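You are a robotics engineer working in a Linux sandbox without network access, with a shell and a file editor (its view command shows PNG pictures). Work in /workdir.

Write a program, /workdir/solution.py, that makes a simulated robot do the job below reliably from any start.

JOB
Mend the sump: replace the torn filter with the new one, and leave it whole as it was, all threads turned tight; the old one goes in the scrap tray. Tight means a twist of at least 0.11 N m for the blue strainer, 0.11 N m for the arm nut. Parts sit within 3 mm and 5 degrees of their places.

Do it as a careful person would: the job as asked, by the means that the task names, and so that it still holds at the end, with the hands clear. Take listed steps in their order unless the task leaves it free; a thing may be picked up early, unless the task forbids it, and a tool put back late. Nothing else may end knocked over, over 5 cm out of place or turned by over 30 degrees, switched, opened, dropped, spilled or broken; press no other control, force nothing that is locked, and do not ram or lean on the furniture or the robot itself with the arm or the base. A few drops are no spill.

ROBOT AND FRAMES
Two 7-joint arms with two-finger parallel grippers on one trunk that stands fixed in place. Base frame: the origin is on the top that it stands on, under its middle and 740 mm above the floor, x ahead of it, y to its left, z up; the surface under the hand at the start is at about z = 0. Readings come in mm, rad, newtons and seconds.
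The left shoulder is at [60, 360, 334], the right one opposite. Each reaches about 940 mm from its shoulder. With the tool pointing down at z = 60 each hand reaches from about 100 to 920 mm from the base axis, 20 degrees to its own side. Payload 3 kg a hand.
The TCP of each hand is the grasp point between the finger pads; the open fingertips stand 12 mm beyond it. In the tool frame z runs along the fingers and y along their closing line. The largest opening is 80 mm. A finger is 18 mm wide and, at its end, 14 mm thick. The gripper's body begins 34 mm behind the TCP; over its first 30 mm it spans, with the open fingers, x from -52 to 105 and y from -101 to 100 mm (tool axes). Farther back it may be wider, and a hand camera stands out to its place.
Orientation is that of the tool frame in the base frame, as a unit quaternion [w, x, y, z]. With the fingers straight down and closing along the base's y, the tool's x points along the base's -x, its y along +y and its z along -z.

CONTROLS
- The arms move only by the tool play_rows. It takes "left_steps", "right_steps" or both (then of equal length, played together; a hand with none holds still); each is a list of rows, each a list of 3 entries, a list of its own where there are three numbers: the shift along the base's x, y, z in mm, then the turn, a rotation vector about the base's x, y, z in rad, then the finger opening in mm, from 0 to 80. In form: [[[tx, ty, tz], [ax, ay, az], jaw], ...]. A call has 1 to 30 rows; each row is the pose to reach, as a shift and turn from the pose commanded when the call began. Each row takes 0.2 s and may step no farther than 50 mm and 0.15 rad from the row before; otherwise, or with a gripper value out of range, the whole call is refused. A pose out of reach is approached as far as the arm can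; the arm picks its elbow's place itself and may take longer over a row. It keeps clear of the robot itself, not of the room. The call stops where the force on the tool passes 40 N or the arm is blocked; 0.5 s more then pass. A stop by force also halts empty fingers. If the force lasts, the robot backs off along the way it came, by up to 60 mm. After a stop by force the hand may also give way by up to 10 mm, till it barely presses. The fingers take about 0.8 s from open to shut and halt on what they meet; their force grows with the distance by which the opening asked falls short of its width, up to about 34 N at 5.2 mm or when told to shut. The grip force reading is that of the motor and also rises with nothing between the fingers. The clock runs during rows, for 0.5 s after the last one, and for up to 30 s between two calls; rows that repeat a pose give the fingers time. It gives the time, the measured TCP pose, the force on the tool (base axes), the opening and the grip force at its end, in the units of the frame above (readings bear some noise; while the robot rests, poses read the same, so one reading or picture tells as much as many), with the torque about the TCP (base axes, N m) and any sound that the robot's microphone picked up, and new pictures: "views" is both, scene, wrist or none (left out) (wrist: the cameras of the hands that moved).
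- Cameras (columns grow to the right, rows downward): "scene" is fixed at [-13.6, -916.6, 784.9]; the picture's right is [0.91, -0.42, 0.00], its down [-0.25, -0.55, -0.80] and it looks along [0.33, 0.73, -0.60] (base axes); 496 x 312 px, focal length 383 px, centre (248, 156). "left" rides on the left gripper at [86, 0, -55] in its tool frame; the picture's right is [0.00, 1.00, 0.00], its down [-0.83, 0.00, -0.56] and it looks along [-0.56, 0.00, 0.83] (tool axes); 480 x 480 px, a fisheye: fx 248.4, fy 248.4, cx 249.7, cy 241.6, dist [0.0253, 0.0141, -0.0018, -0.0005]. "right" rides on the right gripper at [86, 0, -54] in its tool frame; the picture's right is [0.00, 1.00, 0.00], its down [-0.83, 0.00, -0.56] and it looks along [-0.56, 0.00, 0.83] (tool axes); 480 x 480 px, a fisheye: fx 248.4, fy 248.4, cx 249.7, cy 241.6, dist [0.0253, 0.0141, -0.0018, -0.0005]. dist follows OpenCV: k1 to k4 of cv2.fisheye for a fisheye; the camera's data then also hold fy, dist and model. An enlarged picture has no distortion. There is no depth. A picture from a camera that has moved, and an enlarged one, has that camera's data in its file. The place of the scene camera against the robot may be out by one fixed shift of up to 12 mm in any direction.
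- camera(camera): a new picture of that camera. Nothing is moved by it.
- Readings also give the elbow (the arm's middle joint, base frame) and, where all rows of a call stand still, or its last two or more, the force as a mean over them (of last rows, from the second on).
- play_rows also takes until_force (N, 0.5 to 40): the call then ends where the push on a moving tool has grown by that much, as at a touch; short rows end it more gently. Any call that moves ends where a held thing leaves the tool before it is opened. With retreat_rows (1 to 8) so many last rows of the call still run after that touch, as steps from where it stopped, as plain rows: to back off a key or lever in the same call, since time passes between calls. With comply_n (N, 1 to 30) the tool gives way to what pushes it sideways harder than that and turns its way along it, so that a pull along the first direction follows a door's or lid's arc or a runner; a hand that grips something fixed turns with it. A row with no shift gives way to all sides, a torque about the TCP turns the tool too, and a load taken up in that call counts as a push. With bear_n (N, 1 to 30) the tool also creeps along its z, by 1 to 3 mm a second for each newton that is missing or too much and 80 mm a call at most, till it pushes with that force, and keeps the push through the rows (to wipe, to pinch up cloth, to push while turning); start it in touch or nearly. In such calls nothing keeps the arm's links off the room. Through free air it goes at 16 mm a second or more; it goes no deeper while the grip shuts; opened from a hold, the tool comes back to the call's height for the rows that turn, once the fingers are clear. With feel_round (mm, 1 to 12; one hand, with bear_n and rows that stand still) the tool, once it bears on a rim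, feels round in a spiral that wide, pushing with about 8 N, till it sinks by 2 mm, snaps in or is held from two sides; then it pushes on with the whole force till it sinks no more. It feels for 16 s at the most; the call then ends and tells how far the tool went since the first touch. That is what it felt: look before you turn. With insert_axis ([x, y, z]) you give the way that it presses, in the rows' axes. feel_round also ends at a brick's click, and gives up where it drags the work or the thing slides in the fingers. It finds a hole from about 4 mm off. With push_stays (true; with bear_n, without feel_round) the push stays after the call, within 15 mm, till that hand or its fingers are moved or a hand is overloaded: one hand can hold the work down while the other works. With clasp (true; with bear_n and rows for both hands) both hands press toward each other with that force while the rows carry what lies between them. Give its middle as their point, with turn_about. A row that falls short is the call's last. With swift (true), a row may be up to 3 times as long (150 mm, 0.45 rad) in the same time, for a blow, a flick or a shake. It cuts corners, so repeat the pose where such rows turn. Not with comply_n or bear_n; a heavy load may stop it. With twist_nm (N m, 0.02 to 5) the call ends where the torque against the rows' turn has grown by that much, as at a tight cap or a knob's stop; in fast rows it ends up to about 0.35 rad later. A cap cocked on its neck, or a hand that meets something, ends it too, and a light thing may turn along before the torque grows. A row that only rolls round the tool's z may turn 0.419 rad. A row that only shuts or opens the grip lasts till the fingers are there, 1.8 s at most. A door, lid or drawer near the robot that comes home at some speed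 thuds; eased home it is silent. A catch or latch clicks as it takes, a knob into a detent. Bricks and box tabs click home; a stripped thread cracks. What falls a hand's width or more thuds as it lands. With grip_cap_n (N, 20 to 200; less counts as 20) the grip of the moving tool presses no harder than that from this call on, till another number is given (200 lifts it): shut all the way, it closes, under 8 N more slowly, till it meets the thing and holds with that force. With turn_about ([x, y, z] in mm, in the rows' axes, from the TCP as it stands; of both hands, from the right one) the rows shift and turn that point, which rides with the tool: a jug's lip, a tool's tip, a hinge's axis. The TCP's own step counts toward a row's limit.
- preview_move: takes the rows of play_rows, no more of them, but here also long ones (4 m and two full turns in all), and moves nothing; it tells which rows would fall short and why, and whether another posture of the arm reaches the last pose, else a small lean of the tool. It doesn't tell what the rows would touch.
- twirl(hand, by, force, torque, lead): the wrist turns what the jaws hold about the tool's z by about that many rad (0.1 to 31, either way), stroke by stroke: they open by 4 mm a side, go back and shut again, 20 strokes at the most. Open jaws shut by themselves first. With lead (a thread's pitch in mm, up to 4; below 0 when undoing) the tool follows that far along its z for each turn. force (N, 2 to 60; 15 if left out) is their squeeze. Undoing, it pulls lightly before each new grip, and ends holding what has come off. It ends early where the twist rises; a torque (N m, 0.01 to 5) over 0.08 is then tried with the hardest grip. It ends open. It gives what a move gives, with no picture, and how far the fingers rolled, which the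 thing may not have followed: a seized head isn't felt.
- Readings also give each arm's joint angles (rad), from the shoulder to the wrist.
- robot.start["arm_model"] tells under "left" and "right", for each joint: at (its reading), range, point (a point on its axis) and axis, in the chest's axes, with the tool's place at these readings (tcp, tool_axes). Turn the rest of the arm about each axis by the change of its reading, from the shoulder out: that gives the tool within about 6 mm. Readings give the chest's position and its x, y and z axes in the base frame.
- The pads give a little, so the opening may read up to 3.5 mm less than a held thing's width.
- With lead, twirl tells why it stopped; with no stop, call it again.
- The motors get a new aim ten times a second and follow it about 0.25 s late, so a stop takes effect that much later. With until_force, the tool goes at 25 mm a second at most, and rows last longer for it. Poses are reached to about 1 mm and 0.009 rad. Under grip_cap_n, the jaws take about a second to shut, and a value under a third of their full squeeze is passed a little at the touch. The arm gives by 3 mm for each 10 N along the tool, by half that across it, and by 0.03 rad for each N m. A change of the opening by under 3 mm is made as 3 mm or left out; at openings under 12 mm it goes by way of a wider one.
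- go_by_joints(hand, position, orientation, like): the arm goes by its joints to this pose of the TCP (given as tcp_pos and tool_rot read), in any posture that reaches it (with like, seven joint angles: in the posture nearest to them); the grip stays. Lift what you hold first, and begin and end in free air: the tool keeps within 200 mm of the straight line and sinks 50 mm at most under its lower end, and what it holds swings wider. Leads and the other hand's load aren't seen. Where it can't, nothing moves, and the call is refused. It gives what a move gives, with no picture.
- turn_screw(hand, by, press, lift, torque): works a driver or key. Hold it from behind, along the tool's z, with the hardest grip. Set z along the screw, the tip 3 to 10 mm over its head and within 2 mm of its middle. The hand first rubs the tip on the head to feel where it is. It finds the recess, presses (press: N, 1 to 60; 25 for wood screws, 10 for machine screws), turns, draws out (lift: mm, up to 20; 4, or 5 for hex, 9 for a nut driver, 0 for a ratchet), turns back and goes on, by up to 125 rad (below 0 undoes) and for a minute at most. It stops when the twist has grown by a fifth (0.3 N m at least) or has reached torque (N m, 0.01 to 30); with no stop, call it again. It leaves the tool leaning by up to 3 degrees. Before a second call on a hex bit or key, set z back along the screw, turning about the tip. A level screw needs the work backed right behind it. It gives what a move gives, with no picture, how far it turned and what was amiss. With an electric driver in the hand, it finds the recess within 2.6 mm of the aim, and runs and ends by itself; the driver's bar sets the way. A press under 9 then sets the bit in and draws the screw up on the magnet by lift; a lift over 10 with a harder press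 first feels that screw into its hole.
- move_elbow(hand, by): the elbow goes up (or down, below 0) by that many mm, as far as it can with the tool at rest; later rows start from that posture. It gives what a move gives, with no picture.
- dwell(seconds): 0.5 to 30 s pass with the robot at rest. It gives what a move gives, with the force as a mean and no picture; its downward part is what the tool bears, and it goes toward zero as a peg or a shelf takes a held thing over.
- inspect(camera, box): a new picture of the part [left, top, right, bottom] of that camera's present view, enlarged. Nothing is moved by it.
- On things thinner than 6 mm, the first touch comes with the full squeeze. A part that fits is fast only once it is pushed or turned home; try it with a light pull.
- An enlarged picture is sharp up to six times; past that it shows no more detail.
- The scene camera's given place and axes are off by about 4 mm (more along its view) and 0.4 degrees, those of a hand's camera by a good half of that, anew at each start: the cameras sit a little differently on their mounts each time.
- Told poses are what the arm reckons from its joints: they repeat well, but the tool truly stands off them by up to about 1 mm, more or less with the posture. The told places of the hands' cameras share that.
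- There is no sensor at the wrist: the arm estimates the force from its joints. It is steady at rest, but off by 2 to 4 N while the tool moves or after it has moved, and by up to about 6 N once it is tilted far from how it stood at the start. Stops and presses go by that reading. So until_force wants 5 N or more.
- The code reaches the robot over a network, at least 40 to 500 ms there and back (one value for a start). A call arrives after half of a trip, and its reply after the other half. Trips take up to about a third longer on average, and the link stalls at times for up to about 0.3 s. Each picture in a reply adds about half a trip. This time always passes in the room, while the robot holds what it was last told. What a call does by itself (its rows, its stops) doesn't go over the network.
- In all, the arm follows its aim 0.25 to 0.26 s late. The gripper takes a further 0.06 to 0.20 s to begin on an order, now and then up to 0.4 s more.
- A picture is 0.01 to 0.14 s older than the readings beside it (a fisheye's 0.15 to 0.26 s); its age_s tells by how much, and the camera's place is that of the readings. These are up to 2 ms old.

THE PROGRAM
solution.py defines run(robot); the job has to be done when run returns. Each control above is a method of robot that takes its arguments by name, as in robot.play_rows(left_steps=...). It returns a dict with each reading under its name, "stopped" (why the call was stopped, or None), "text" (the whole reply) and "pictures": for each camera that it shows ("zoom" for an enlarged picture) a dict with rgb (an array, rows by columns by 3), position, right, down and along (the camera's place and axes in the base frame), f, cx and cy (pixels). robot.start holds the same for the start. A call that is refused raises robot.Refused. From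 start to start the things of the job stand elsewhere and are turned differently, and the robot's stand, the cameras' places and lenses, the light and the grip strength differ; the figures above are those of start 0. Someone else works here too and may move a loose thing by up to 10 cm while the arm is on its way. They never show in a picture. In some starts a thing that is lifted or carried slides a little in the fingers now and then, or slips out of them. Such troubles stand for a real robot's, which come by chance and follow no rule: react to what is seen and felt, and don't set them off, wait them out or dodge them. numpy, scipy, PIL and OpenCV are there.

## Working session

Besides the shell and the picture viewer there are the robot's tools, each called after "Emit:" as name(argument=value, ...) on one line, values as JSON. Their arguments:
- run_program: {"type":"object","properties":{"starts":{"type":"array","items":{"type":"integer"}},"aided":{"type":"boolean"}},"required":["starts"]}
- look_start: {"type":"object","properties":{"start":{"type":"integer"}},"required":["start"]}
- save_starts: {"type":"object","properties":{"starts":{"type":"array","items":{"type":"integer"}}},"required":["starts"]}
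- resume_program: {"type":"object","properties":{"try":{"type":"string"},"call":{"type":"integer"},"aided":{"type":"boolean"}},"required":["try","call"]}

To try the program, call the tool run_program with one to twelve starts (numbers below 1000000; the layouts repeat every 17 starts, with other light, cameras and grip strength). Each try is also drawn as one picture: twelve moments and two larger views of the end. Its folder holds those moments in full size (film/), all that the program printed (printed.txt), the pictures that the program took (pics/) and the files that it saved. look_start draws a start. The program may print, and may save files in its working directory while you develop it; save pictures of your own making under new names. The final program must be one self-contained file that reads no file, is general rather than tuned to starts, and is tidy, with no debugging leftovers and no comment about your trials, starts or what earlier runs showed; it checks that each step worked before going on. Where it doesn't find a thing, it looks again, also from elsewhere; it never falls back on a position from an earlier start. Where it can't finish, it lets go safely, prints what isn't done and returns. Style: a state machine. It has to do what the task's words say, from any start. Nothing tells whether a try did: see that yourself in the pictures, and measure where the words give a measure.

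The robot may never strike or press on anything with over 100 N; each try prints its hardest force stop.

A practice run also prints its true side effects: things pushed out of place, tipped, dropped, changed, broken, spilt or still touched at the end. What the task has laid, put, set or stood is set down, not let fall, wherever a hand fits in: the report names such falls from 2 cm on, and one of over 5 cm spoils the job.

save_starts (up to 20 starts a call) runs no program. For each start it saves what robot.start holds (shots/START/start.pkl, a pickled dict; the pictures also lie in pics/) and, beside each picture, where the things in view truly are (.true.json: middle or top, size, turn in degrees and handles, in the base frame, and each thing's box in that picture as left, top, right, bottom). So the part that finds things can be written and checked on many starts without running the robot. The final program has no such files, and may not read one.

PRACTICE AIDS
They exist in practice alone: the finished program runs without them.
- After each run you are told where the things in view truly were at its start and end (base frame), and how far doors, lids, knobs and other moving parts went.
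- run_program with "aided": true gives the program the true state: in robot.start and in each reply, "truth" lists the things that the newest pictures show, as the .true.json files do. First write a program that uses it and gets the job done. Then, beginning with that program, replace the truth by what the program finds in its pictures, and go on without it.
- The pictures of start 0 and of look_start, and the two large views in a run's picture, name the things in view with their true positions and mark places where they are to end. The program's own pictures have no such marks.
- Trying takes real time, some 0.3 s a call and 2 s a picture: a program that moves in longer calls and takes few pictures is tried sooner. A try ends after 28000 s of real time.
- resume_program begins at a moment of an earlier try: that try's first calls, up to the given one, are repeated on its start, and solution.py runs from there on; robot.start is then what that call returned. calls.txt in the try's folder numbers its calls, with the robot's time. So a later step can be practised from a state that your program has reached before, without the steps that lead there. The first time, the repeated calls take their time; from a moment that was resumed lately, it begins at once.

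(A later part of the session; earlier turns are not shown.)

```bash
cd /workdir && cat drops2.py lg.sh t9.py m2.py off.py; ls runs | tail -14; grep -n "STATE\|PRINT" runs/052_start106/log.txt | cut -c1-150 | tail -60
```

```text
# practice only: let carried things fall on or beside the sump and the tray
import random, zlib
rng = random.Random(zlib.crc32(robot.start['pictures']['left']['rgb'].tobytes()) + SALT)
plan = dict(d=None, left=MOST)
_lift = job.lift_out
def lift_out(arm):
    _lift(arm); plan['d'] = None
    if plan['left'] and (not ONLY or arm.held.name in ONLY) and not DEV['state'].startswith(('SET_R', 'TURN')) and rng.random() < CHANCE:
        plan['d'] = rng.uniform(8, 130); plan['tray'] = arm.held.name == 'torn filter' and rng.random() < 0.4
        if plan['tray']: plan['d'] = rng.uniform(35, 80)
job.lift_out = lift_out
def wrap(arm):
    real = arm.play
    def play(poses, **options):
        th = arm.held
        if plan['d'] is None or not th or th.pose is not None or options: return real(poses, **options)
        centre = job.tray.pose if plan['tray'] else job.sump.pose @ th.seat
        f = [gap(p @ arm.grip.pose, centre) - plan['d'] for p in [arm.aim] + poses]
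        ks = [k for k in range(len(poses)) if f[k] * f[k + 1] < 0]
        if not ks: return real(poses, **options)
        k = ks[0]; a = ([arm.aim] + poses)[k]; mid = a.copy(); mid[:3, 3] += (poses[k][:3, 3] - a[:3, 3]) * f[k] / (f[k] - f[k + 1])
        plan['d'] = None; plan['left'] -= 1
        real(poses[:k] + [mid, mid]); rows = arm.rows_for([mid] * 2)
        for r in rows: r[2] = min(80.0, arm.grip.width + 25)
        arm.note(robot.play_rows(**{arm.side + '_steps': rows}))
        dlog('INJECTED DROP', th.name, dpose(arm.carried()))
        real([arm.aim] * 2)
    arm.play = play
for a in job.arms: wrap(a)
#!/bin/bash
# lg.sh run from to [width]
awk -v a=$2 -v b=$3 '{n=substr($0,2,index($0,"]")-2); split(n,p," "); if ($0 ~ /^\[/) cur=p[1]+0; if (cur>=a && cur<=b) print}' /workdir/runs/$1*/log.txt | sed -e "s/the commanded pose now lies on the row's line, as far along as the tool got//; s/the force on the tool changed by as much as was asked/FORCE/; s/stopped in row/row/; s/ (left hand)//; s/ (right hand)//; s/'until_force'/uf/; s/, /,/g; s/   */ /g" | cut -c1-${4:-190}
import sys,pickle,cv2,numpy as np,glob
ims=[]
for a in sys.argv[1:]:
    run,n=a.split(':'); fs=sorted(glob.glob(f'runs/{run}/v*.pkl')); f=[x for x in fs if int(x[-7:-4])<=int(n)][-1]
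    im=pickle.load(open(f,'rb'))['picture']['rgb'][:420,:,::-1].copy(); cv2.putText(im,run[4:]+' '+f[-7:-4],(5,16),0,0.55,(0,255,255),1); ims.append(im)
while len(ims)%3: ims.append(ims[0]*0)
cv2.imwrite('t.png',np.vstack([np.hstack(ims[k:k+3]) for k in range(0,len(ims),3)]))
import sys,cv2,numpy as np
run=sys.argv[1]; ims=[]
for n in sys.argv[2:]:
    im=cv2.imread(f'runs/{run}/pics/{n}.png')[:420].copy(); cv2.putText(im,n,(5,16),0,0.55,(0,255,255),1); ims.append(im)
while len(ims)%3: ims.append(ims[0]*0)
cv2.imwrite('t.png',np.vstack([np.hstack(ims[k:k+3]) for k in range(0,len(ims),3)]))
"""Offline job: load a state file into a Job with a dummy robot."""
import pickle,glob,sys,time
for f in sorted(glob.glob('/workdir/src/[a-y]_*.py')): exec(compile(open(f).read(),f,'exec'))
class Dummy:
    Refused=KeyError
    start=pickle.load(open('/workdir/shots/0/start.pkl','rb'))
def job_from(path):
    job=Job(Dummy()); d=pickle.load(open(path,'rb')); job.__dict__.update(d['job'])
    job.bench.bare=np.unpackbits(d['bare'])[:job.bench.bare.size].reshape(job.bench.bare.shape).astype(bool)
    job.bench.wall=GRID[job.bench.bare.sum(1)>20,0,0].max(initial=0.0)
    for k,x in d['things'].items(): job.things[k].__dict__.update(x)
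    for a,x in zip(job.arms,d['arms']):
        a.__dict__.update(x); a.held=job.things.get(a.held); a.grip=a.grip and Grip(**a.grip)
    return job
def plan_image(job,marks=()):
    h=job.bench.heights(); im=cv2.applyColorMap(np.clip(h*0.85,0,255).astype(np.uint8),cv2.COLORMAP_VIRIDIS)
    im[job.bench.off_robot<0]=(0,0,200)
    for pts in marks:
        r,c=cells(pts); im[r,c]=(255,255,255)
    return cv2.resize(im[::-1,::-1][:, 60:-40],None,fx=1.5,fy=1.5,interpolation=cv2.INTER_NEAREST)
051_start122
051_start123
052_start100
052_start101
052_start102
052_start105
052_start106
052_start107
052_start108
052_start109
052_start110
052_start114
052_start120
052_start122
733:[555 1250.0] STATE RECOVER 
740:[560 1262.9] PRINT Trouble: the torn filter didn't come to stand.
741:[560 1262.9] STATE RECOVER 
748:[565 1276.0] PRINT Trouble: the torn filter didn't come to stand.
749:[565 1276.0] STATE RECOVER 
756:[570 1288.6] PRINT Trouble: the torn filter didn't come to stand.
757:[570 1288.6] STATE RECOVER 
764:[575 1301.3] PRINT Trouble: the torn filter didn't come to stand.
765:[575 1301.3] STATE RECOVER 
772:[580 1314.5] PRINT Trouble: the torn filter didn't come to stand.
773:[580 1314.5] STATE RECOVER 
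780:[585 1327.0] PRINT Trouble: the torn filter didn't come to stand.
781:[585 1327.0] STATE RECOVER 
788:[590 1340.1] PRINT Trouble: the torn filter didn't come to stand.
789:[590 1340.1] STATE RECOVER 
796:[595 1353.1] PRINT Trouble: the torn filter didn't come to stand.
797:[595 1353.1] STATE RECOVER 
804:[600 1366.2] PRINT Trouble: the torn filter didn't come to stand.
805:[600 1366.2] STATE RECOVER 
812:[605 1379.3] PRINT Trouble: the torn filter didn't come to stand.
813:[605 1379.3] STATE RECOVER 
820:[610 1392.0] PRINT Trouble: the torn filter didn't come to stand.
821:[610 1392.0] STATE RECOVER 
828:[615 1405.3] PRINT Trouble: the torn filter didn't come to stand.
829:[615 1405.3] STATE RECOVER 
836:[620 1418.1] PRINT Trouble: the torn filter didn't come to stand.
837:[620 1418.1] STATE RECOVER 
845:[626 1433.0] PRINT Trouble: the torn filter didn't come to stand.
846:[626 1433.0] STATE RECOVER 
854:[632 1448.1] PRINT Trouble: the torn filter didn't come to stand.
855:[632 1448.1] STATE RECOVER 
863:[638 1462.9] PRINT Trouble: the torn filter didn't come to stand.
864:[638 1462.9] STATE RECOVER 
871:[643 1475.8] PRINT Trouble: the torn filter didn't come to stand.
872:[643 1475.8] STATE RECOVER 
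879:[648 1488.3] PRINT Trouble: the torn filter didn't come to stand.
880:[648 1488.3] STATE RECOVER 
887:[653 1501.4] PRINT Trouble: the torn filter didn't come to stand.
888:[653 1501.4] STATE RECOVER 
895:[658 1514.2] PRINT Trouble: the torn filter didn't come to stand.
896:[658 1514.2] STATE RECOVER 
903:[663 1527.4] PRINT Trouble: the torn filter didn't come to stand.
904:[663 1527.4] STATE RECOVER 
911:[668 1540.2] PRINT Trouble: the torn filter didn't come to stand.
912:[668 1540.2] STATE RECOVER 
920:[674 1555.2] PRINT Trouble: the torn filter didn't come to stand.
921:[674 1555.2] STATE RECOVER 
928:[679 1568.5] PRINT Trouble: the torn filter didn't come to stand.
929:[679 1568.5] STATE RECOVER 
936:[684 1581.8] PRINT Trouble: the torn filter didn't come to stand.
937:[684 1581.8] STATE RECOVER 
944:[689 1594.9] PRINT Trouble: the torn filter didn't come to stand.
945:[689 1594.9] STATE RECOVER 
952:[694 1608.1] PRINT Trouble: the torn filter didn't come to stand.
953:[694 1608.1] STATE RECOVER 
960:[699 1621.3] PRINT Trouble: the torn filter didn't come to stand.
961:[699 1621.3] STATE RECOVER 
968:[704 1634.0] PRINT Trouble: the torn filter didn't come to stand.
969:[704 1634.0] PRINT Giving up: can't free the hands.
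975:[710 1649.9] PRINT Not in place: torn filter, filter, steel screen, blue strainer, spray arm, arm nut
```

```bash
cd /workdir && for s in 106 120; do grep -n "STATE\|PRINT\|INJECT" runs/052_start$s/log.txt | cut -c1-150 | awk '!/RECOVER|didn.t come/ || c++<6' | head -40; echo; done
```

```text
1:[  0    0.0] STATE SURVEY 
35:[ 37   63.9] STATE TAKE_OFF arm nut
144:[140  261.9] STATE TAKE_OFF spray arm
158:[153  295.1] INJECTED DROP spray arm (370.7 -162.9 162.8 y4.1 l0.1)
161:[155  299.9] PRINT Trouble: the spray arm slipped in the right hand.
162:[155  299.9] STATE RECOVER 
164:[156  303.1] STATE FIND spray arm
174:[165  318.7] STATE TURN_OVER spray arm
175:[165  318.7] PRINT Trouble: no hand can get at the spray arm.
176:[165  318.7] STATE NUDGE spray arm
185:[174  374.3] STATE FIND spray arm
196:[183  390.7] STATE TAKE_OFF blue strainer
245:[227  481.7] STATE TAKE_OFF steel screen
270:[248  534.5] STATE SCRAP torn filter
325:[293  635.0] INJECTED DROP torn filter (494.1 -304.0 214.2 y43.8 l0.3)
328:[295  639.8] PRINT Trouble: the torn filter slipped in the right hand.
329:[295  639.8] STATE RECOVER 
330:[295  639.8] STATE FIND torn filter
340:[304  655.2] STATE SET_RIGHT torn filter
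341:[304  655.2] PRINT Trouble: no hand can get at the torn filter.
342:[304  655.2] STATE NUDGE torn filter
351:[313  682.2] STATE FIND torn filter
363:[322  698.3] STATE SET_RIGHT torn filter
364:[322  698.3] PRINT Trouble: no hand can get at the torn filter.
365:[322  698.3] STATE NUDGE torn filter
374:[331  726.5] STATE FIND torn filter
381:[334  730.8] STATE SET_RIGHT torn filter
382:[334  730.8] PRINT Trouble: no hand can get at the torn filter.
383:[334  730.8] STATE NUDGE torn filter
393:[343  755.8] STATE FIND torn filter
404:[349  765.3] STATE SET_RIGHT torn filter
410:[352  778.4] PRINT Trouble: the torn filter isn't where it was.
411:[352  778.4] STATE RECOVER 
414:[354  784.4] STATE FIND torn filter
420:[357  788.2] STATE SET_RIGHT torn filter
451:[379  837.7] STATE SET_RIGHT torn filter
466:[387  854.1] PRINT Trouble: the fingers met something on their way down to the torn filter.
467:[387  854.1] STATE RECOVER 
470:[389  858.7] STATE FIND torn filter
484:[398  876.3] STATE SET_RIGHT torn filter

1:[  0    0.0] STATE SURVEY 
40:[ 37   62.1] STATE TAKE_OFF arm nut
149:[140  254.8] STATE TAKE_OFF spray arm
174:[161  301.2] STATE TAKE_OFF blue strainer
216:[198  380.1] STATE TAKE_OFF steel screen
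241:[219  430.5] STATE SCRAP torn filter
286:[258  518.1] INJECTED DROP torn filter (458.4 -305.1 213.9 y52.5 l0.1)
289:[260  522.8] PRINT Trouble: the torn filter slipped in the right hand.
290:[260  522.8] STATE RECOVER 
291:[260  522.8] STATE FIND torn filter
302:[269  537.6] STATE SET_RIGHT torn filter
326:[284  571.7] PRINT Trouble: the torn filter didn't come to stand.
327:[284  571.7] STATE RECOVER 
334:[289  585.8] PRINT Trouble: the torn filter didn't come to stand.
335:[289  585.8] STATE RECOVER 
343:[294  599.3] PRINT Trouble: the torn filter didn't come to stand.
381:[320  649.6] PRINT Trouble: there is no clear way for the right hand.
393:[329  656.8] PRINT Trouble: there is no clear way for the right hand.
423:[349  697.9] PRINT Trouble: there is no clear way for the right hand.
828:[601 1429.4] PRINT Giving up: can't free the hands.
834:[607 1444.5] PRINT Not in place: torn filter, filter, steel screen, blue strainer, spray arm, arm nut
```

```bash
cd /workdir && ./lg.sh 052_start120 258 290 220 | sed 's/ J \[[^]]*\]//'; ./lg.sh 052_start106 398 425 220 | sed 's/ J \[[^]]*\]//' | grep -v "^\[.*follow"
```

```text
[258 518.1] follow r 2 (458.4 -305.0 265.9 y52.5 l0.1) F [1.1,1.08,-0.48] Tz 0.06 o 73.3 ['heard: thud']
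[258 518.1] INJECTED DROP torn filter (458.4 -305.1 213.9 y52.5 l0.1)
[259 519.9] play r 2 (458.4 -305.0 265.8 y52.5 l0.1) F [1.11,1.08,-0.39] Tz 0.07 o 0.0 
[260 522.8] after_slip r 0 {'seconds': 2} (458.3 -305.0 265.8 y52.5 l0.1) F [1.13,1.11,-0.42] Tz 0.07 o 0.0 
[260 522.8] PRINT Trouble: the torn filter slipped in the right hand.
[260 522.8] STATE RECOVER 
[260 522.8] STATE FIND torn filter
[262 524.8] play r 3 (458.6 -304.7 250.1 y53.0 l0.1) F [-0.52,-0.54,-0.18] Tz 0.26 o 0.0 
[263 524.8] photo examine<find<work
[263 524.8] locate [[.],torn filter:(463.7 -400.0 28.1 y114.3 l90.0),[ 458.3 -305.1 213.8],250,[]] -> True 0.7s TRUE [452.0,-376.0,28.0] y-156.0 t90 [1.0,55.0]
[263 524.8] locate [[.],arm nut:(409.8 236.1 0.0 y7.7 l0.0),[408.9 231.2 0. ],130,[]] -> True 0.1s TRUE [409.0,230.0,11.0] y-6.0 t0 [0.0,21.0]
[265 530.4] play r 15 (458.6 -305.0 250.4 y-37.2 l0.3) F [1.08,-0.62,-0.47] Tz 0.25 o 0.0 
[266 530.4] photo examine<find<work
[268 537.6] play r 26 (458.4 -304.7 249.9 y142.9 l0.2) F [-1.01,-0.01,0.15] Tz 0.05 o 0.0 
[269 537.6] photo examine<find<work
[269 537.6] locate [[.,.,.],torn filter:(463.3 -400.2 28.1 y113.9 l90.0),[ 458.3 -305.1 213.8],200] -> True 2.3s TRUE [452.0,-376.0,28.0] y-156.0 t90 [1.0,55.0]
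[269 537.6] examine [torn filter:(463.3 -400.2 28.1 y113.9 l90.0),(458.3 -305.1 213.8 y52.5 l0.1)] -> True 3.6s TRUE [452.0,-376.0,28.0] y-156.0 t90 [1.0,55.0]
[269 537.6] STATE SET_RIGHT torn filter
[269 537.6] plan [torn filter:(463.3 -400.2 28.1 y113.9 l90.0),None,False] -> [<right (460.3 -393.4 33.5 y113.9 l26.0) 0.57>,None] 0.1s
[271 543.7] play r 8 (460.5 -393.5 143.4 y114.0 l25.8) F [0.0,0.19,-1.02] Tz 0.04 o 68.0 
[272 543.7] photo sight<approach<fetch
[272 543.7] locate [[.],torn filter:(463.1 -400.9 28.1 y113.7 l90.0),[ 463.3 -400.2 28.1],160,[]] -> True 0.5s TRUE [452.0,-376.0,28.0] y-156.0 t90 [1.0,55.0]
[272 543.7] sight [right,torn filter:(463.1 -400.9 28.1 y113.7 l90.0)] -> None 0.6s TRUE [452.0,-376.0,28.0] y-156.0 t90 [1.0,55.0]
[274 547.1] play r 5 (459.8 -393.7 89.3 y114.0 l25.8) F [0.08,-0.63,-0.03] Tz -0.12 o 68.0 
[275 547.1] photo sight<approach<fetch
[275 547.1] locate [[.],steel screen:(368.5 -548.5 0.0 y-135.2 l0.0),[ 369.6 -547.9 0. ],130,[]] -> True 0.1s TRUE [369.0,-549.0,11.0] y135.0 t0 [0.0,21.0]
[275 547.1] locate [[.],torn filter:(463.1 -401.5 28.1 y113.2 l90.0),[ 463.1 -400.9 28.1],160,[]] -> True 0.5s TRUE [452.0,-376.0,28.0] y-156.0 t90 [1.0,55.0]
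[275 547.1] sight [right,torn filter:(463.1 -401.5 28.1 y113.2 l90.0)] -> None 0.7s TRUE [452.0,-376.0,28.0] y-156.0 t90 [1.0,55.0]
[276 549.6] play r 2 (460.2 -395.0 73.4 y113.1 l25.9) F [-1.2,-0.2,-0.4] Tz -0.04 o 68.0 
[277 553.0] play r 13 {uf: 7.0} (460.4 -395.3 33.3 y113.1 l25.9) F [0.0,-0.5,-0.5] Tz 0.14 o 68.0 
[278 559.1] play r 2 (460.1 -394.9 33.0 y113.2 l25.8) F [1.02,0.49,-0.71] Tz 0.19 o 48.6 
[279 559.1] photo grasp<fetch<clear_away torn filter believed (463.0 -401.7 27.6 y113.2 l90.2) TRUE [454.0,-376.0,29.0] y-154.0 t91 [0.0,58.0]
[279 559.1] seen_in_hand [(463.0 -401.9 27.9 y113.3 l90.2),0.58]
[280 562.0] play r 7 {uf: 20} (459.7 -394.6 45.1 y113.2 l25.8) F [-1.3,0.3,-2.3] Tz -0.27 o 48.6 
[280 562.0] fetch [torn filter:None] -> right 1.8s
[280 562.0] spot [torn filter:None,(-4.4 0.0 59.4 y-0.0 l171.0),[<right None inf>],[ 460.2 -394.8 45.5],[[370. 130. 0.]]] -> (565.6 -490.0 59.4 y-0.0 l171.0) 0.1s
[282 568.1] play r 23 (569.0 -484.5 125.6 y60.4 l54.8) F [0.32,1.34,-0.04] Tz 0.4 o 48.6 
[283 568.1] photo check_grip<set_down<put_aside torn filter believed (565.8 -490.2 132.0 y60.4 l170.8) TRUE [570.0,-485.0,106.0] y-133.0 t171 [73.0,138.0]
[283 568.1] locate [[.],scrap tray:(469.4 -356.8 0.0 y118.6 l0.0),[ 469.4 -356.8 0. ],130,[[.,(565.8 -490.2 132.0 y60.4 l170.8)]]] -> False 0.1s TRUE [589.0,-511.0,102.0] y-120.0 t80 [35.0,169.0]
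[283 568.1] seen_in_hand [(567.9 -488.5 131.3 y60.6 l170.8),0.52]
[284 571.7] play r 28 {uf: 7.0} (569.5 -484.1 90.2 y60.3 l55.0) F [1.0,2.4,0.6] Tz 0.45 o 48.6 ["row 10: FORCE; "]
[284 571.7] PRINT Trouble: the torn filter didn't come to stand.
[284 571.7] STATE RECOVER 
[285 574.7] play r 10 {uf: 20} (568.5 -484.1 115.0 y60.4 l54.9) F [1.2,1.1,-0.7] Tz 0.03 o 48.6 
[285 574.7] spot [torn filter:None,(-4.4 0.0 59.4 y-0.0 l171.0),[<right None inf>],[ 568.8 -484.4 115.2],[[370. 130. 0.]]] -> (225.6 -630.0 59.4 y-0.0 l171.0) 0.4s
[287 582.3] play r 29 (229.3 -629.7 126.0 y-13.6 l54.9) F [1.84,0.09,-3.03] Tz 0.04 o 48.6 
[288 582.3] photo check_grip<set_down<put_aside torn filter believed (225.2 -629.6 131.7 y-13.6 l170.9) TRUE [229.0,-631.0,106.0] y153.0 t171 [73.0,138.0]
[288 582.3] seen_in_hand [(224.3 -629.0 133.3 y-13.7 l170.9),0.68]
[289 585.8] play r 28 {uf: 7.0} (229.9 -630.0 90.7 y-13.6 l54.9) F [0.8,-0.2,-0.6] Tz 0.0 o 48.6 ["row 9: FORCE; "]
[289 585.8] PRINT Trouble: the torn filter didn't come to stand.
[289 585.8] STATE RECOVER 
[290 588.6] play r 10 {uf: 20} (230.0 -630.2 115.1 y-13.6 l54.9) F [1.1,-0.4,-2.4] Tz -0.1 o 48.6 
[290 588.6] spot [torn filter:None,(-4.4 0.0 59.4 y-0.0 l171.0),[<right None inf>],[ 229.7 -630.1 115.7],[[370. 130. 0.]]] -> (285.6 -350.0 59.4 y-0.0 l171.0) 0.3s
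[398 876.3] photo examine<find<work
[398 876.3] locate [[.],scrap tray:(597.1 -195.6 0.0 y90.3 l0.0),[ 597.1 -195.6 0. ],130,[]] -> False 0.1s 
[398 876.3] locate [[.,.,.],torn filter:(538.0 -365.4 24.1 y153.6 l90.0),[ 529.4 -361.3 23.9],200] -> True 1.6s 
[398 876.3] examine [torn filter:(538.0 -365.4 24.1 y153.6 l90.0),(529.4 -361.3 23.9 y165.6 l82.4)] -> True 3.0s 
[398 876.3] STATE SET_RIGHT torn filter
[398 876.3] plan [torn filter:(538.0 -365.4 24.1 y153.6 l90.0),None,False] -> [<right (495.0 -344.1 29.7 y-26.4 l20.0) 0.68>,None] 0.1s
[400 885.1] play r 24 (495.1 -344.4 139.8 y-26.5 l20.3) F [0.76,1.15,-0.59] Tz 0.09 o 67.9 
[401 885.1] photo sight<approach<fetch
[401 885.1] locate [[.],scrap tray:(597.1 -195.6 0.0 y90.3 l0.0),[ 597.1 -195.6 0. ],130,[]] -> False 0.1s 
[401 885.1] locate [[.],torn filter:(540.0 -367.0 24.1 y153.2 l90.0),[ 538. -365.4 24.1],160,[]] -> True 0.5s 
[401 885.1] sight [right,torn filter:(540.0 -367.0 24.1 y153.2 l90.0)] -> None 0.7s 
[403 888.8] play r 5 (495.1 -343.9 88.1 y-26.5 l20.1) F [-0.43,2.07,-0.34] Tz 0.02 o 67.9 
[404 888.8] photo sight<approach<fetch
[404 888.8] locate [[.],scrap tray:(597.1 -195.6 0.0 y90.3 l0.0),[ 597.1 -195.6 0. ],130,[]] -> False 0.1s 
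[404 888.8] locate [[.],torn filter:(540.9 -368.6 24.1 y152.8 l90.0),[ 540. -367. 24.1],160,[]] -> True 0.8s 
[404 888.8] sight [right,torn filter:(540.9 -368.6 24.1 y152.8 l90.0)] -> None 0.9s 
[405 891.6] play r 2 (498.3 -346.5 68.3 y-27.1 l20.0) F [-0.7,2.5,0.7] Tz 0.03 o 67.9 
[406 895.1] play r 13 {uf: 7.0} (498.9 -346.0 29.8 y-27.2 l20.1) F [-0.6,2.3,0.0] Tz 0.04 o 67.9 
[407 901.2] play r 2 (498.9 -345.9 29.9 y-27.1 l20.1) F [-0.88,2.15,-0.15] Tz 0.03 o 49.0 
[408 901.2] photo grasp<fetch<clear_away torn filter believed (541.7 -367.8 24.4 y152.9 l90.1) 
[408 901.2] seen_in_hand [(539.3 -367.7 26.3 y152.8 l90.1),0.60]
[409 904.3] play r 7 {uf: 20} (498.3 -346.0 41.0 y-27.1 l20.0) F [-1.5,2.3,-2.8] Tz -0.02 o 49.0 
[409 904.3] fetch [torn filter:None] -> right 2.2s
[409 904.3] spot [torn filter:None,(7.3 0.0 6.2 y-180.0 l15.0),[<right None inf>],[400. 0. 0.],[[350. 170. 0.]]] -> (495.2 -364.8 6.2 y-135.0 l15.0) 0.2s
[411 910.8] play r 24 (489.9 -370.0 126.4 y45.0 l54.9) F [0.27,0.21,-1.27] Tz 0.06 o 49.0 
[412 910.8] photo check_grip<set_down<put_aside torn filter believed (494.9 -365.1 78.5 y-135.0 l15.1) 
[412 910.8] seen_in_hand [(496.5 -366.1 86.7 y-135.2 l15.0),0.66]
[412 910.8] PRINT Trouble: the torn filter has slid in the fingers.
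[412 910.8] STATE RECOVER 
[413 914.5] play r 10 {uf: 20} (489.9 -369.6 151.7 y45.0 l54.9) F [-0.8,0.9,-0.1] Tz 0.13 o 49.0 
[413 914.5] spot [torn filter:None,(7.3 0.0 6.2 y-180.0 l15.0),[<right None inf>],[400. 0. 0.],[[350. 170. 0.]]] -> (495.2 -364.8 6.2 y-135.0 l15.0) 0.2s
[415 916.7] play r 3 (488.4 -368.9 118.2 y45.0 l54.9) F [0.23,0.51,-2.13] Tz 0.21 o 49.0 
[416 916.7] photo check_grip<set_down<put_aside torn filter believed (495.0 -364.9 78.5 y-135.0 l15.1) 
[416 916.7] seen_in_hand [(495.1 -365.4 79.6 y-135.2 l15.1),0.67]
[417 918.8] play r 28 {uf: 7.0} (488.8 -369.3 117.4 y45.0 l54.9) F [0.1,1.5,0.7] Tz 0.2 o 49.0 ["row 2: FORCE; "]
[417 918.8] PRINT Trouble: the torn filter didn't come to stand.
[417 918.8] STATE RECOVER 
[418 921.7] play r 10 {uf: 20} (488.5 -368.9 142.0 y45.0 l54.9) F [-0.1,-0.3,-2.9] Tz -0.04 o 49.0 
[418 921.7] spot [torn filter:None,(7.3 0.0 6.2 y-180.0 l15.0),[<right None inf>],[400. 0. 0.],[[350. 170. 0.]]] -> (176.3 153.6 6.2 y-150.0 l15.0) 0.2s
[419 921.7] preview_move ['right hand would fall short: row 12,13,14,15,16,17,18 (row 12: the arm would meet the other arm; short by 10.0 mm and 0.0 rad; another posture of the arm reaches the last pose)']
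[420 921.7] preview_move ['right hand would fall short: row 13,14,15,16,17,18,19 (row 13: the arm would meet the other arm; short by 9.0 mm and 0.0 rad; another posture of the arm reaches the last pose)']
[421 921.7] preview_move ['right hand would fall short: row 13,14,15,16,17,18,19 (row 13: the arm would meet the other arm; short by 10.0 mm and 0.0 rad; another posture of the arm reaches the last pose)']
[422 921.7] preview_move ['right hand would fall short: row 14,15,16,17,18,19,20 (row 14: the arm would meet the other arm; short by 9.0 mm and 0.0 rad; another posture of the arm reaches the last pose)']
[423 921.7] preview_move ['right hand would fall short: row 14,15,16,17,18,19,20 (row 14: the arm would meet the other arm; short by 9.0 mm and 0.0 rad; another posture of the arm reaches the last pose)']
[424 921.7] preview_move ['right hand would fall short: row 13,14,15,16,17,18,19 (row 13: the arm would meet the other arm; short by 9.0 mm and 0.0 rad; another posture of the arm reaches the last pose)']
[425 921.7] preview_move ['right hand would fall short: row 15,16,17,18,19,20,21 (row 15: the arm would meet the other arm; short by 9.0 mm and 0.0 rad; another posture of the arm reaches the last pose)']
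```

```bash
cd /workdir && for s in 122 101; do grep "STATE\|PRINT\|INJECT" runs/052_start$s/log.txt | cut -c1-130 | grep -v "STATE RECOVER" | sed 's/PRINT Trouble: //' | tail -48; echo; done
```

```text
[150  229.0] INJECTED DROP spray arm (368.0 -143.7 162.4 y-1.6 l0.4)
[152  233.1] the spray arm slipped in the left hand.
[153  236.2] STATE FIND spray arm
[162  249.0] STATE TAKE_OFF blue strainer
[195  303.8] STATE TAKE_OFF steel screen
[206  330.5] the steel screen slipped in the right hand.
[207  333.5] STATE FIND steel screen
[216  346.0] STATE TAKE_OFF steel screen
[225  385.6] INJECTED DROP steel screen (390.4 -186.8 163.1 y-12.0 l0.2)
[227  389.7] the steel screen slipped in the right hand.
[228  392.6] STATE FIND steel screen
[237  404.2] STATE SET_RIGHT steel screen
[267  489.6] STATE SCRAP torn filter
[313  567.5] STATE PUT_IN filter
[362  644.7] STATE PUT_IN steel screen
[389  692.7] STATE PUT_IN blue strainer
[407  722.3] the blue strainer slipped in the left hand.
[408  725.3] STATE FIND blue strainer
[417  737.9] STATE SET_RIGHT blue strainer
[441  784.5] STATE SET_RIGHT blue strainer
[469  835.4] STATE PUT_IN blue strainer
[480  857.3] the blue strainer isn't where it was.
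[482  862.3] STATE FIND blue strainer
[491  878.0] STATE SET_RIGHT blue strainer
[517  927.1] STATE SET_RIGHT blue strainer
[531  947.0] the blue strainer slipped in the right hand.
[532  950.0] STATE FIND blue strainer
[544  974.7] STATE SET_RIGHT blue strainer
[561 1011.9] the blue strainer slipped in the right hand.
[562 1014.9] STATE FIND blue strainer
[571 1029.4] STATE SET_RIGHT blue strainer
[593 1065.5] STATE SET_RIGHT blue strainer
[615 1096.7] STATE SET_RIGHT blue strainer
[637 1128.6] STATE SET_RIGHT blue strainer
[660 1160.0] STATE SET_RIGHT blue strainer
[682 1191.2] STATE SET_RIGHT blue strainer
[704 1222.0] STATE SET_RIGHT blue strainer
[726 1253.5] STATE SET_RIGHT blue strainer
[740 1272.9] the blue strainer slipped in the right hand.
[741 1275.8] STATE FIND blue strainer
[750 1288.8] STATE SET_RIGHT blue strainer
[766 1318.5] the blue strainer slipped in the right hand.
[767 1321.4] STATE FIND blue strainer
[776 1335.4] STATE SET_RIGHT blue strainer
[785 1353.8] the fingers didn't get hold of the blue strainer.
[787 1357.7] STATE FIND blue strainer
[796 1371.4] PRINT Giving up: can't set the blue strainer upright on the table.
[799 1382.5] PRINT Not in place: blue strainer, spray arm, arm nut

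[266  519.8] INJECTED DROP torn filter (329.5 34.8 213.9 y98.5 l0.2)
[268  524.4] the torn filter slipped in the right hand.
[268  524.4] STATE FIND torn filter
[277  540.1] STATE SET_RIGHT torn filter
[303  612.8] STATE SCRAP torn filter
[337  672.4] STATE PUT_IN filter
[355  712.6] INJECTED DROP filter (341.0 -134.2 300.3 y-85.2 l0.2)
[357  717.1] the filter slipped in the left hand.
[357  717.1] STATE FIND filter
[366  734.0] STATE SET_RIGHT filter
[366  734.0] no hand can get at the filter.
[366  734.0] STATE NUDGE filter
[366  734.0] not even a fingertip can shift the filter.
[366  734.0] STATE FIND filter
[375  775.2] STATE SET_RIGHT filter
[391  826.3] the fingers met something on their way down to the filter.
[393  830.7] STATE FIND filter
[402  851.5] STATE SET_RIGHT filter
[414  890.9] the fingers met something on their way down to the filter.
[416  895.4] STATE FIND filter
[425  916.9] STATE SET_RIGHT filter
[437  956.5] the fingers met something on their way down to the filter.
[439  960.8] STATE FIND filter
[448  981.2] STATE SET_RIGHT filter
[460 1020.7] the fingers met something on their way down to the filter.
[462 1025.0] STATE FIND filter
[471 1045.7] STATE SET_RIGHT filter
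[483 1085.5] the fingers met something on their way down to the filter.
[485 1089.8] STATE FIND filter
[494 1110.9] STATE SET_RIGHT filter
[508 1152.8] the fingers met something on their way down to the filter.
[510 1157.2] STATE FIND filter
[519 1177.2] STATE SET_RIGHT filter
[531 1217.0] the fingers met something on their way down to the filter.
[533 1221.3] STATE FIND filter
[542 1240.4] STATE SET_RIGHT filter
[554 1279.8] the fingers met something on their way down to the filter.
[556 1284.2] STATE FIND filter
[565 1303.3] STATE SET_RIGHT filter
[578 1344.2] the fingers met something on their way down to the filter.
[580 1348.5] STATE FIND filter
[589 1367.8] STATE SET_RIGHT filter
[601 1408.0] the fingers met something on their way down to the filter.
[603 1412.5] STATE FIND filter
[612 1431.8] STATE SET_RIGHT filter
[625 1473.2] the fingers met something on their way down to the filter.
[627 1477.5] PRINT Giving up: can't find the filter.
[630 1487.7] PRINT Not in place: filter, steel screen, blue strainer, spray arm, arm nut
```

```bash
cd /workdir && ./lg.sh 052_start122 400 640 230 | sed 's/ J \[[^]]*\]//' | grep -v " play \| follow \| feel \|photo sight\|photo examine\| sight \|scrap tray\|steel screen\|torn filter\|arm nut" | head -120
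```

```text
[403 715.5] photo grasp<fetch<put_in blue strainer believed (371.5 189.6 -0.3 y-73.5 l0.0) TRUE [372.0,189.0,25.0] y152.0 t0 [0.0,50.0]
[403 715.5] seen_in_hand [(371.7 189.3 -0.2 y-73.5 l0.0),0.83]
[404 717.7] fetch [blue strainer:None,(370.5 -109.6 47.0 y-0.0 l0.0)] -> left 2.5s
[407 722.3] after_slip r 0 {'seconds': 2} (-117.2 -740.6 450.1 y-115.2 l0.2) F [2.96,0.28,0.92] Tz 0.2 o 63.6 
[407 722.3] PRINT Trouble: the blue strainer slipped in the left hand.
[407 722.3] STATE RECOVER 
[408 725.3] STATE FIND blue strainer
[411 727.3] locate [[.],blue strainer:(373.9 162.6 12.8 y13.5 l67.0),[371.2 90.3 92.1],250,[]] -> True 0.6s TRUE [396.0,167.0,23.0] y129.0 t67 [-19.0,65.0]
[417 737.9] locate [[.,.,.],blue strainer:(373.8 162.7 12.8 y13.0 l67.0),[371.2 90.3 92.1],200] -> True 2.3s TRUE [396.0,167.0,23.0] y129.0 t67 [-19.0,65.0]
[417 737.9] examine [blue strainer:(373.8 162.7 12.8 y13.0 l67.0),(371.2 90.3 92.1 y-64.0 l0.1)] -> True 3.5s TRUE [396.0,167.0,23.0] y129.0 t67 [-19.0,65.0]
[417 737.9] STATE SET_RIGHT blue strainer
[417 737.9] plan [blue strainer:(373.8 162.7 12.8 y13.0 l67.0),None,False] -> [<left (410.5 171.2 34.9 y13.0 l0.0) 0.98>,None] 0.1s
[421 749.6] locate [[.],blue strainer:(373.2 162.0 12.8 y13.5 l67.0),[373.8 162.7 12.8],160,[]] -> True 0.8s TRUE [396.0,167.0,23.0] y129.0 t67 [-19.0,65.0]
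[424 752.3] locate [[.],blue strainer:(372.8 162.1 12.8 y13.4 l67.0),[373.2 162. 12.8],160,[]] -> True 0.8s TRUE [396.0,167.0,23.0] y129.0 t67 [-19.0,65.0]
[428 759.0] photo grasp<fetch<clear_away blue strainer believed (372.6 161.4 12.8 y13.6 l67.1) TRUE [394.0,167.0,23.0] y127.0 t67 [-20.0,65.0]
[428 759.0] seen_in_hand [(371.6 161.9 12.6 y13.1 l67.1),0.80]
[429 761.3] fetch [blue strainer:None] -> left 2.4s
[429 761.3] spot [blue strainer:None,(-13.1 -0.0 7.0 y0.0 l32.0),[<left None inf>],[400. 0. 0.],[[370. 70. 0.]]] -> (301.3 176.5 7.0 y-150.0 l32.0) 0.1s
[433 771.8] photo check_grip<set_down<put_aside blue strainer believed (300.8 176.3 79.6 y-150.1 l32.1) TRUE [290.0,170.0,100.0] y-16.0 t32 [61.0,140.0]
[433 771.8] seen_in_hand [(301.2 175.8 78.6 y-150.5 l32.1),0.85]
[441 784.5] locate [[.],blue strainer:(296.8 187.1 12.8 y-122.1 l67.0),[301.8 176.4 6. ],160,[]] -> True 0.7s TRUE [284.0,167.0,22.0] y-11.0 t67 [-20.0,65.0]
[441 784.5] set_down [left,(301.3 176.5 7.0 y-150.0 l32.0)] -> None 1.3s
[441 784.5] STATE SET_RIGHT blue strainer
[441 784.5] plan [blue strainer:(296.8 187.1 12.8 y-122.1 l67.0),None,False] -> [<right (276.1 154.1 34.7 y57.9 l12.0) 0.35>,None] 0.1s
[444 793.8] swing l 0 (423.9 570.2 449.7 y30.1 l0.1) F [-0.9,-2.2,1.0] Tz 0.15 o 59.4 
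[445 797.9] swing r 0 (479.9 -359.7 449.6 y-0.0 l0.4) F [1.1,-0.7,2.0] Tz 0.06 o 63.6 
[448 802.5] locate [[.],blue strainer:(295.5 187.0 12.8 y-121.7 l67.0),[296.8 187.1 12.8],160,[]] -> True 0.9s TRUE [284.0,167.0,22.0] y-11.0 t67 [-20.0,65.0]
[451 805.3] locate [[.],blue strainer:(295.0 186.5 12.8 y-122.5 l67.0),[295.5 187. 12.8],160,[]] -> True 0.9s TRUE [284.0,167.0,22.0] y-11.0 t67 [-20.0,65.0]
[456 812.5] photo grasp<fetch<clear_away blue strainer believed (295.5 186.8 13.0 y-122.5 l66.9) TRUE [283.0,167.0,22.0] y-11.0 t67 [-20.0,65.0]
[456 812.5] seen_in_hand [(295.4 187.0 12.3 y-122.5 l66.9),0.68]
[457 814.7] fetch [blue strainer:None] -> right 2.6s
[457 814.7] spot [blue strainer:None,(-0.0 0.0 0.0 y-180.0 l0.0),[<right None inf>],[274.1 153.6 46.7],[[370. 70. 0.]]] -> (390.0 190.0 0.0 y-180.0 l0.0) 0.3s
[461 823.2] photo check_grip<set_down<put_aside blue strainer believed (390.4 190.0 73.0 y13.9 l0.2) TRUE [392.0,190.0,93.0] y149.0 t2 [67.0,119.0]
[461 823.2] seen_in_hand [(391.2 191.0 70.7 y13.7 l0.1),0.70]
[469 835.4] locate [[.],blue strainer:(393.1 191.7 0.0 y-4.1 l0.0),[390.8 191.5 -0. ],160,[]] -> True 0.8s TRUE [393.0,191.0,25.0] y149.0 t0 [0.0,50.0]
[469 835.4] set_down [right,(390.0 190.0 0.0 y-180.0 l0.0)] -> None 1.3s
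[469 835.4] STATE PUT_IN blue strainer
[469 835.4] plan [blue strainer:(393.1 191.7 0.0 y-4.1 l0.0),(370.5 -109.6 47.0 y-0.0 l0.0),True] -> [<left (393.1 191.7 45.0 y-26.8 l0.0) 0.02>,None] 0.1s
[473 849.2] swing r 0 (-118.1 -740.1 449.7 y-114.9 l0.3) F [3.0,-1.3,0.9] Tz 0.06 o 59.0 
[474 850.8] swing l 0 (480.6 358.5 450.3 y-0.3 l0.3) F [0.1,0.5,-0.3] Tz -0.04 o 59.4 
[477 854.6] locate [[.],blue strainer:(392.2 191.2 0.0 y-36.4 l0.0),[393.1 191.7 0. ],160,[]] -> True 0.9s TRUE [393.0,191.0,25.0] y149.0 t0 [0.0,50.0]
[480 857.3] locate [[.],blue strainer:(392.2 191.2 0.0 y-36.4 l0.0),[392.2 191.2 0. ],130,[]] -> False 0.1s TRUE [414.0,182.0,25.0] y12.0 t113 [-12.0,62.0]
[480 857.3] locate [[.],blue strainer:(392.2 191.2 0.0 y-36.4 l0.0),[392.2 191.2 0. ],160,[]] -> False 0.9s TRUE [414.0,182.0,25.0] y12.0 t113 [-12.0,62.0]
[480 857.3] PRINT Trouble: the blue strainer isn't where it was.
[480 857.3] STATE RECOVER 
[482 862.3] STATE FIND blue strainer
[485 866.1] locate [[.],blue strainer:(435.6 175.1 34.4 y160.8 l113.0),[392.2 191.2 0. ],250,[]] -> True 0.7s TRUE [414.0,182.0,25.0] y12.0 t113 [-12.0,62.0]
[491 878.0] locate [[.,.,.],blue strainer:(436.4 175.6 34.4 y161.6 l113.0),[392.2 191.2 0. ],200] -> True 2.4s TRUE [414.0,182.0,25.0] y12.0 t113 [-12.0,62.0]
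[491 878.0] examine [blue strainer:(436.4 175.6 34.4 y161.6 l113.0),(392.2 191.2 0.0 y-36.4 l0.0)] -> True 3.7s TRUE [414.0,182.0,25.0] y12.0 t113 [-12.0,62.0]
[491 878.0] STATE SET_RIGHT blue strainer
[491 878.0] plan [blue strainer:(436.4 175.6 34.4 y161.6 l113.0),None,False] -> [<right (412.3 182.5 30.2 y4.1 l26.0) 1.23>,None] 0.1s
[494 888.0] swing l 0 (424.1 570.1 449.8 y29.9 l0.2) F [0.5,-2.6,-0.1] Tz 0.16 o 67.4 
[495 892.1] swing r 0 (479.8 -359.2 449.7 y0.2 l0.4) F [2.0,-0.8,2.0] Tz 0.09 o 59.0 
[498 896.5] locate [[.],blue strainer:(436.2 175.6 34.4 y162.5 l113.0),[436.4 175.6 34.4],160,[]] -> True 0.8s TRUE [414.0,182.0,25.0] y12.0 t113 [-12.0,62.0]
[501 899.1] locate [[.],spray arm:(282.8 1.4 21.5 y-71.3 l180.0),[282.8 1.4 21.5],130,[]] -> False 0.2s TRUE [283.0,-2.0,17.0] y-162.0 t160 [0.0,34.0]
[501 899.1] locate [[.],blue strainer:(435.3 174.8 34.4 y161.1 l113.0),[436.2 175.6 34.4],160,[]] -> True 0.8s TRUE [414.0,182.0,25.0] y12.0 t113 [-12.0,62.0]
[505 907.0] photo grasp<fetch<clear_away blue strainer believed (435.6 174.9 33.9 y161.1 l112.8) TRUE [414.0,181.0,25.0] y13.0 t113 [-13.0,62.0]
[506 909.2] fetch [blue strainer:None] -> right 2.5s
[506 909.2] spot [blue strainer:None,(12.9 -8.6 8.3 y176.2 l38.9),[<right None inf>],[400. 0. 0.],[[370. 70. 0.]]] -> (205.5 149.0 8.3 y-153.8 l38.9) 0.8s
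[509 914.8] photo check_grip<set_down<put_aside blue strainer believed (205.6 149.2 81.5 y-153.8 l39.0) TRUE [190.0,150.0,101.0] y-155.0 t40 [60.0,141.0]
[509 914.8] seen_in_hand [(205.0 148.3 81.0 y-154.7 l39.8),0.83]
[517 927.1] locate [[.],blue strainer:(199.7 148.3 12.8 y171.0 l67.0),[205.5 148.7 7.6],160,[]] -> True 0.7s TRUE [178.0,152.0,22.0] y-136.0 t67 [-18.0,63.0]
[517 927.1] set_down [right,(205.5 149.0 8.3 y-153.8 l38.9)] -> None 1.2s
[517 927.1] STATE SET_RIGHT blue strainer
[517 927.1] plan [blue strainer:(199.7 148.3 12.8 y171.0 l67.0),None,False] -> [<right (178.5 152.1 28.3 y13.5 l12.0) 1.20>,None] 0.1s
[520 930.6] locate [[.],blue strainer:(200.4 148.5 12.8 y171.1 l67.0),[199.7 148.3 12.8],160,[]] -> True 0.8s TRUE [178.0,152.0,22.0] y-136.0 t67 [-18.0,63.0]
[523 933.3] locate [[.],blue strainer:(200.2 148.7 12.8 y171.1 l67.0),[200.4 148.5 12.8],160,[]] -> True 0.8s TRUE [178.0,152.0,22.0] y-136.0 t67 [-18.0,63.0]
[527 940.2] photo grasp<fetch<clear_away blue strainer believed (200.6 148.7 12.7 y171.1 l67.0) TRUE [178.0,151.0,23.0] y-137.0 t68 [-18.0,63.0]
[528 942.3] fetch [blue strainer:None] -> right 2.2s
[528 942.3] spot [blue strainer:None,(8.5 -9.3 6.8 y161.6 l30.9),[<right None inf>],[400. 0. 0.],[[370. 70. 0.]]] -> (202.1 146.2 6.8 y-168.4 l30.9) 0.9s
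[531 947.0] after_slip r 0 {'seconds': 2} (178.3 152.2 104.0 y13.6 l11.7) F [3.39,-0.17,0.83] Tz 0.02 o 0.0 
[531 947.0] PRINT Trouble: the blue strainer slipped in the right hand.
[531 947.0] STATE RECOVER 
[532 950.0] STATE FIND blue strainer
[535 959.7] swing r 0 (479.9 -360.0 450.1 y-0.0 l0.1) F [3.4,-0.1,2.0] Tz 0.17 o 0.0 
[538 964.1] locate [[.],blue strainer:(207.1 119.1 12.8 y-153.2 l67.0),[198.3 146.2 88.7],250,[]] -> True 0.7s TRUE [187.0,108.0,23.0] y118.0 t67 [-10.0,56.0]
[544 974.7] locate [[.,.,.],blue strainer:(207.1 119.7 12.8 y-152.6 l67.0),[198.3 146.2 88.7],200] -> True 2.7s TRUE [187.0,108.0,23.0] y118.0 t67 [-10.0,56.0]
[544 974.7] examine [blue strainer:(207.1 119.7 12.8 y-152.6 l67.0),(198.3 146.2 88.7 y169.3 l67.3)] -> True 4.2s TRUE [187.0,108.0,23.0] y118.0 t67 [-10.0,56.0]
[544 974.7] STATE SET_RIGHT blue strainer
[544 974.7] plan [blue strainer:(207.1 119.7 12.8 y-152.6 l67.0),None,False] -> [<right (197.0 114.4 24.2 y27.4 l24.0) 1.11>,None] 0.1s
[548 985.4] locate [[.],blue strainer:(206.3 120.0 12.8 y-151.2 l67.0),[207.1 119.7 12.8],160,[]] -> True 0.8s TRUE [187.0,108.0,23.0] y118.0 t67 [-10.0,56.0]
[551 988.0] locate [[.],blue strainer:(206.5 119.5 12.8 y-152.1 l67.0),[206.3 120. 12.8],160,[]] -> True 0.7s TRUE [187.0,108.0,23.0] y118.0 t67 [-10.0,56.0]
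[555 995.5] photo grasp<fetch<clear_away blue strainer believed (206.6 119.9 12.9 y-152.0 l67.0) TRUE [187.0,109.0,23.0] y118.0 t67 [-10.0,56.0]
[555 995.5] seen_in_hand [(206.1 119.8 12.9 y-152.4 l67.0),0.83]
[556 997.7] fetch [blue strainer:None] -> right 2.1s
[556 997.7] spot [blue strainer:None,(14.5 -0.0 7.8 y-180.0 l36.0),[<right None inf>],[400. 0. 0.],[[370. 70. 0.]]] -> (324.0 -406.2 7.8 y-165.0 l36.0) 1.0s
[559 1004.5] photo check_grip<set_down<put_aside blue strainer believed (323.8 -406.4 80.8 y-164.9 l36.0) TRUE [310.0,-410.0,101.0] y109.0 t36 [64.0,137.0]
[559 1004.5] seen_in_hand [(322.9 -406.5 80.0 y-165.1 l36.0),0.73]
[561 1011.9] after_slip r 0 {'seconds': 2} (320.0 -407.5 18.3 y15.1 l55.0) F [2.54,0.93,1.82] Tz 0.37 o 0.0 
[561 1011.9] PRINT Trouble: the blue strainer slipped in the right hand.
[561 1011.9] STATE RECOVER 
[562 1014.9] STATE FIND blue strainer
[565 1018.6] locate [[.],blue strainer:(296.7 -408.4 34.4 y-164.7 l113.0),[ 322.9 -406.4 1.9],250,[]] -> True 0.8s TRUE [274.0,-416.0,25.0] y100.0 t113 [-13.0,63.0]
[571 1029.4] locate [[.,.,.],blue strainer:(296.9 -408.4 34.4 y-164.9 l113.0),[ 322.9 -406.4 1.9],200] -> True 2.5s TRUE [274.0,-416.0,25.0] y100.0 t113 [-13.0,63.0]
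[571 1029.4] examine [blue strainer:(296.9 -408.4 34.4 y-164.9 l113.0),(322.9 -406.4 1.9 y-164.9 l36.0)] -> True 3.9s TRUE [274.0,-416.0,25.0] y100.0 t113 [-13.0,63.0]
[571 1029.4] STATE SET_RIGHT blue strainer
[571 1029.4] plan [blue strainer:(296.9 -408.4 34.4 y-164.9 l113.0),None,False] -> [<right (287.0 -411.1 33.4 y15.1 l36.0) 2.26>,None] 0.1s
[574 1037.8] locate [[.],blue strainer:(296.0 -409.0 34.4 y-164.2 l113.0),[ 296.9 -408.4 34.4],160,[]] -> True 0.8s TRUE [274.0,-416.0,25.0] y100.0 t113 [-13.0,63.0]
[577 1040.4] locate [[.],blue strainer:(295.8 -409.1 34.4 y-164.0 l113.0),[ 296. -409. 34.4],160,[]] -> True 0.7s TRUE [274.0,-416.0,25.0] y100.0 t113 [-13.0,63.0]
[581 1046.8] photo grasp<fetch<clear_away blue strainer believed (296.2 -409.3 34.1 y-163.9 l112.7) TRUE [274.0,-416.0,25.0] y101.0 t113 [-13.0,63.0]
[581 1046.8] seen_in_hand [(295.7 -409.1 34.6 y-163.5 l112.8),0.80]
[582 1049.0] fetch [blue strainer:None] -> right 2.1s
[582 1049.0] spot [blue strainer:None,(24.6 0.0 26.9 y-180.0 l94.0),[<right None inf>],[400. 0. 0.],[[370. 70. 0.]]] -> (333.8 -403.6 26.9 y-165.0 l94.0) 1.0s
[585 1053.1] photo check_grip<set_down<put_aside blue strainer believed (333.9 -403.6 100.4 y-165.2 l93.8) TRUE [310.0,-410.0,99.0] y104.0 t94 [67.0,131.0]
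[585 1053.1] seen_in_hand [(333.1 -403.2 99.7 y-164.9 l93.8),0.88]
[593 1065.5] locate [[.],blue strainer:(343.2 -400.2 12.8 y-172.6 l67.0),[ 333.7 -403.3 26.3],160,[]] -> True 0.6s TRUE [321.0,-403.0,22.0] y109.0 t67 [-18.0,63.0]
[593 1065.5] set_down [right,(333.8 -403.6 26.9 y-165.0 l94.0)] -> None 1.1s
[593 1065.5] STATE SET_RIGHT blue strainer
[593 1065.5] plan [blue strainer:(343.2 -400.2 12.8 y-172.6 l67.0),None,False] -> [<right (332.0 -401.7 24.2 y7.4 l24.0) 1.08>,None] 0.1s
[596 1068.5] locate [[.],blue strainer:(343.0 -399.6 12.8 y-172.0 l67.0),[ 343.2 -400.2 12.8],160,[]] -> True 0.7s TRUE [321.0,-403.0,22.0] y109.0 t67 [-18.0,63.0]
[599 1071.1] locate [[.],blue strainer:(343.1 -400.0 12.8 y-173.0 l67.0),[ 343. -399.6 12.8],160,[]] -> True 0.7s TRUE [321.0,-403.0,22.0] y109.0 t67 [-18.0,63.0]
[603 1078.0] photo grasp<fetch<clear_away blue strainer believed (343.7 -400.1 12.6 y-173.2 l66.8) TRUE [321.0,-403.0,22.0] y109.0 t67 [-18.0,63.0]
[603 1078.0] seen_in_hand [(343.3 -399.7 12.5 y-172.9 l66.8),0.71]
[604 1080.2] fetch [blue strainer:None] -> right 2.1s
[604 1080.2] spot [blue strainer:None,(14.5 -0.0 7.8 y180.0 l36.0),[<right None inf>],[400. 0. 0.],[[370. 70. 0.]]] -> (324.0 -406.2 7.8 y-165.0 l36.0) 1.0s
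[607 1084.8] photo check_grip<set_down<put_aside blue strainer believed (324.3 -406.1 81.0 y-165.0 l35.8) TRUE [310.0,-410.0,101.0] y128.0 t36 [61.0,141.0]
[607 1084.8] seen_in_hand [(323.3 -405.7 80.6 y-164.7 l35.9),0.83]
[615 1096.7] locate [[.],blue strainer:(298.8 -412.9 34.4 y-164.6 l113.0),[ 323.3 -406. 7.3],130,[]] -> True 0.7s TRUE [277.0,-419.0,25.0] y95.0 t113 [-16.0,65.0]
[615 1096.7] locate [[.],blue strainer:(298.8 -412.9 34.4 y-164.6 l113.0),[ 298.8 -412.9 34.4],160,[]] -> True 0.7s TRUE [277.0,-419.0,25.0] y95.0 t113 [-16.0,65.0]
[615 1096.7] set_down [right,(324.0 -406.2 7.8 y-165.0 l36.0)] -> None 2.0s
```

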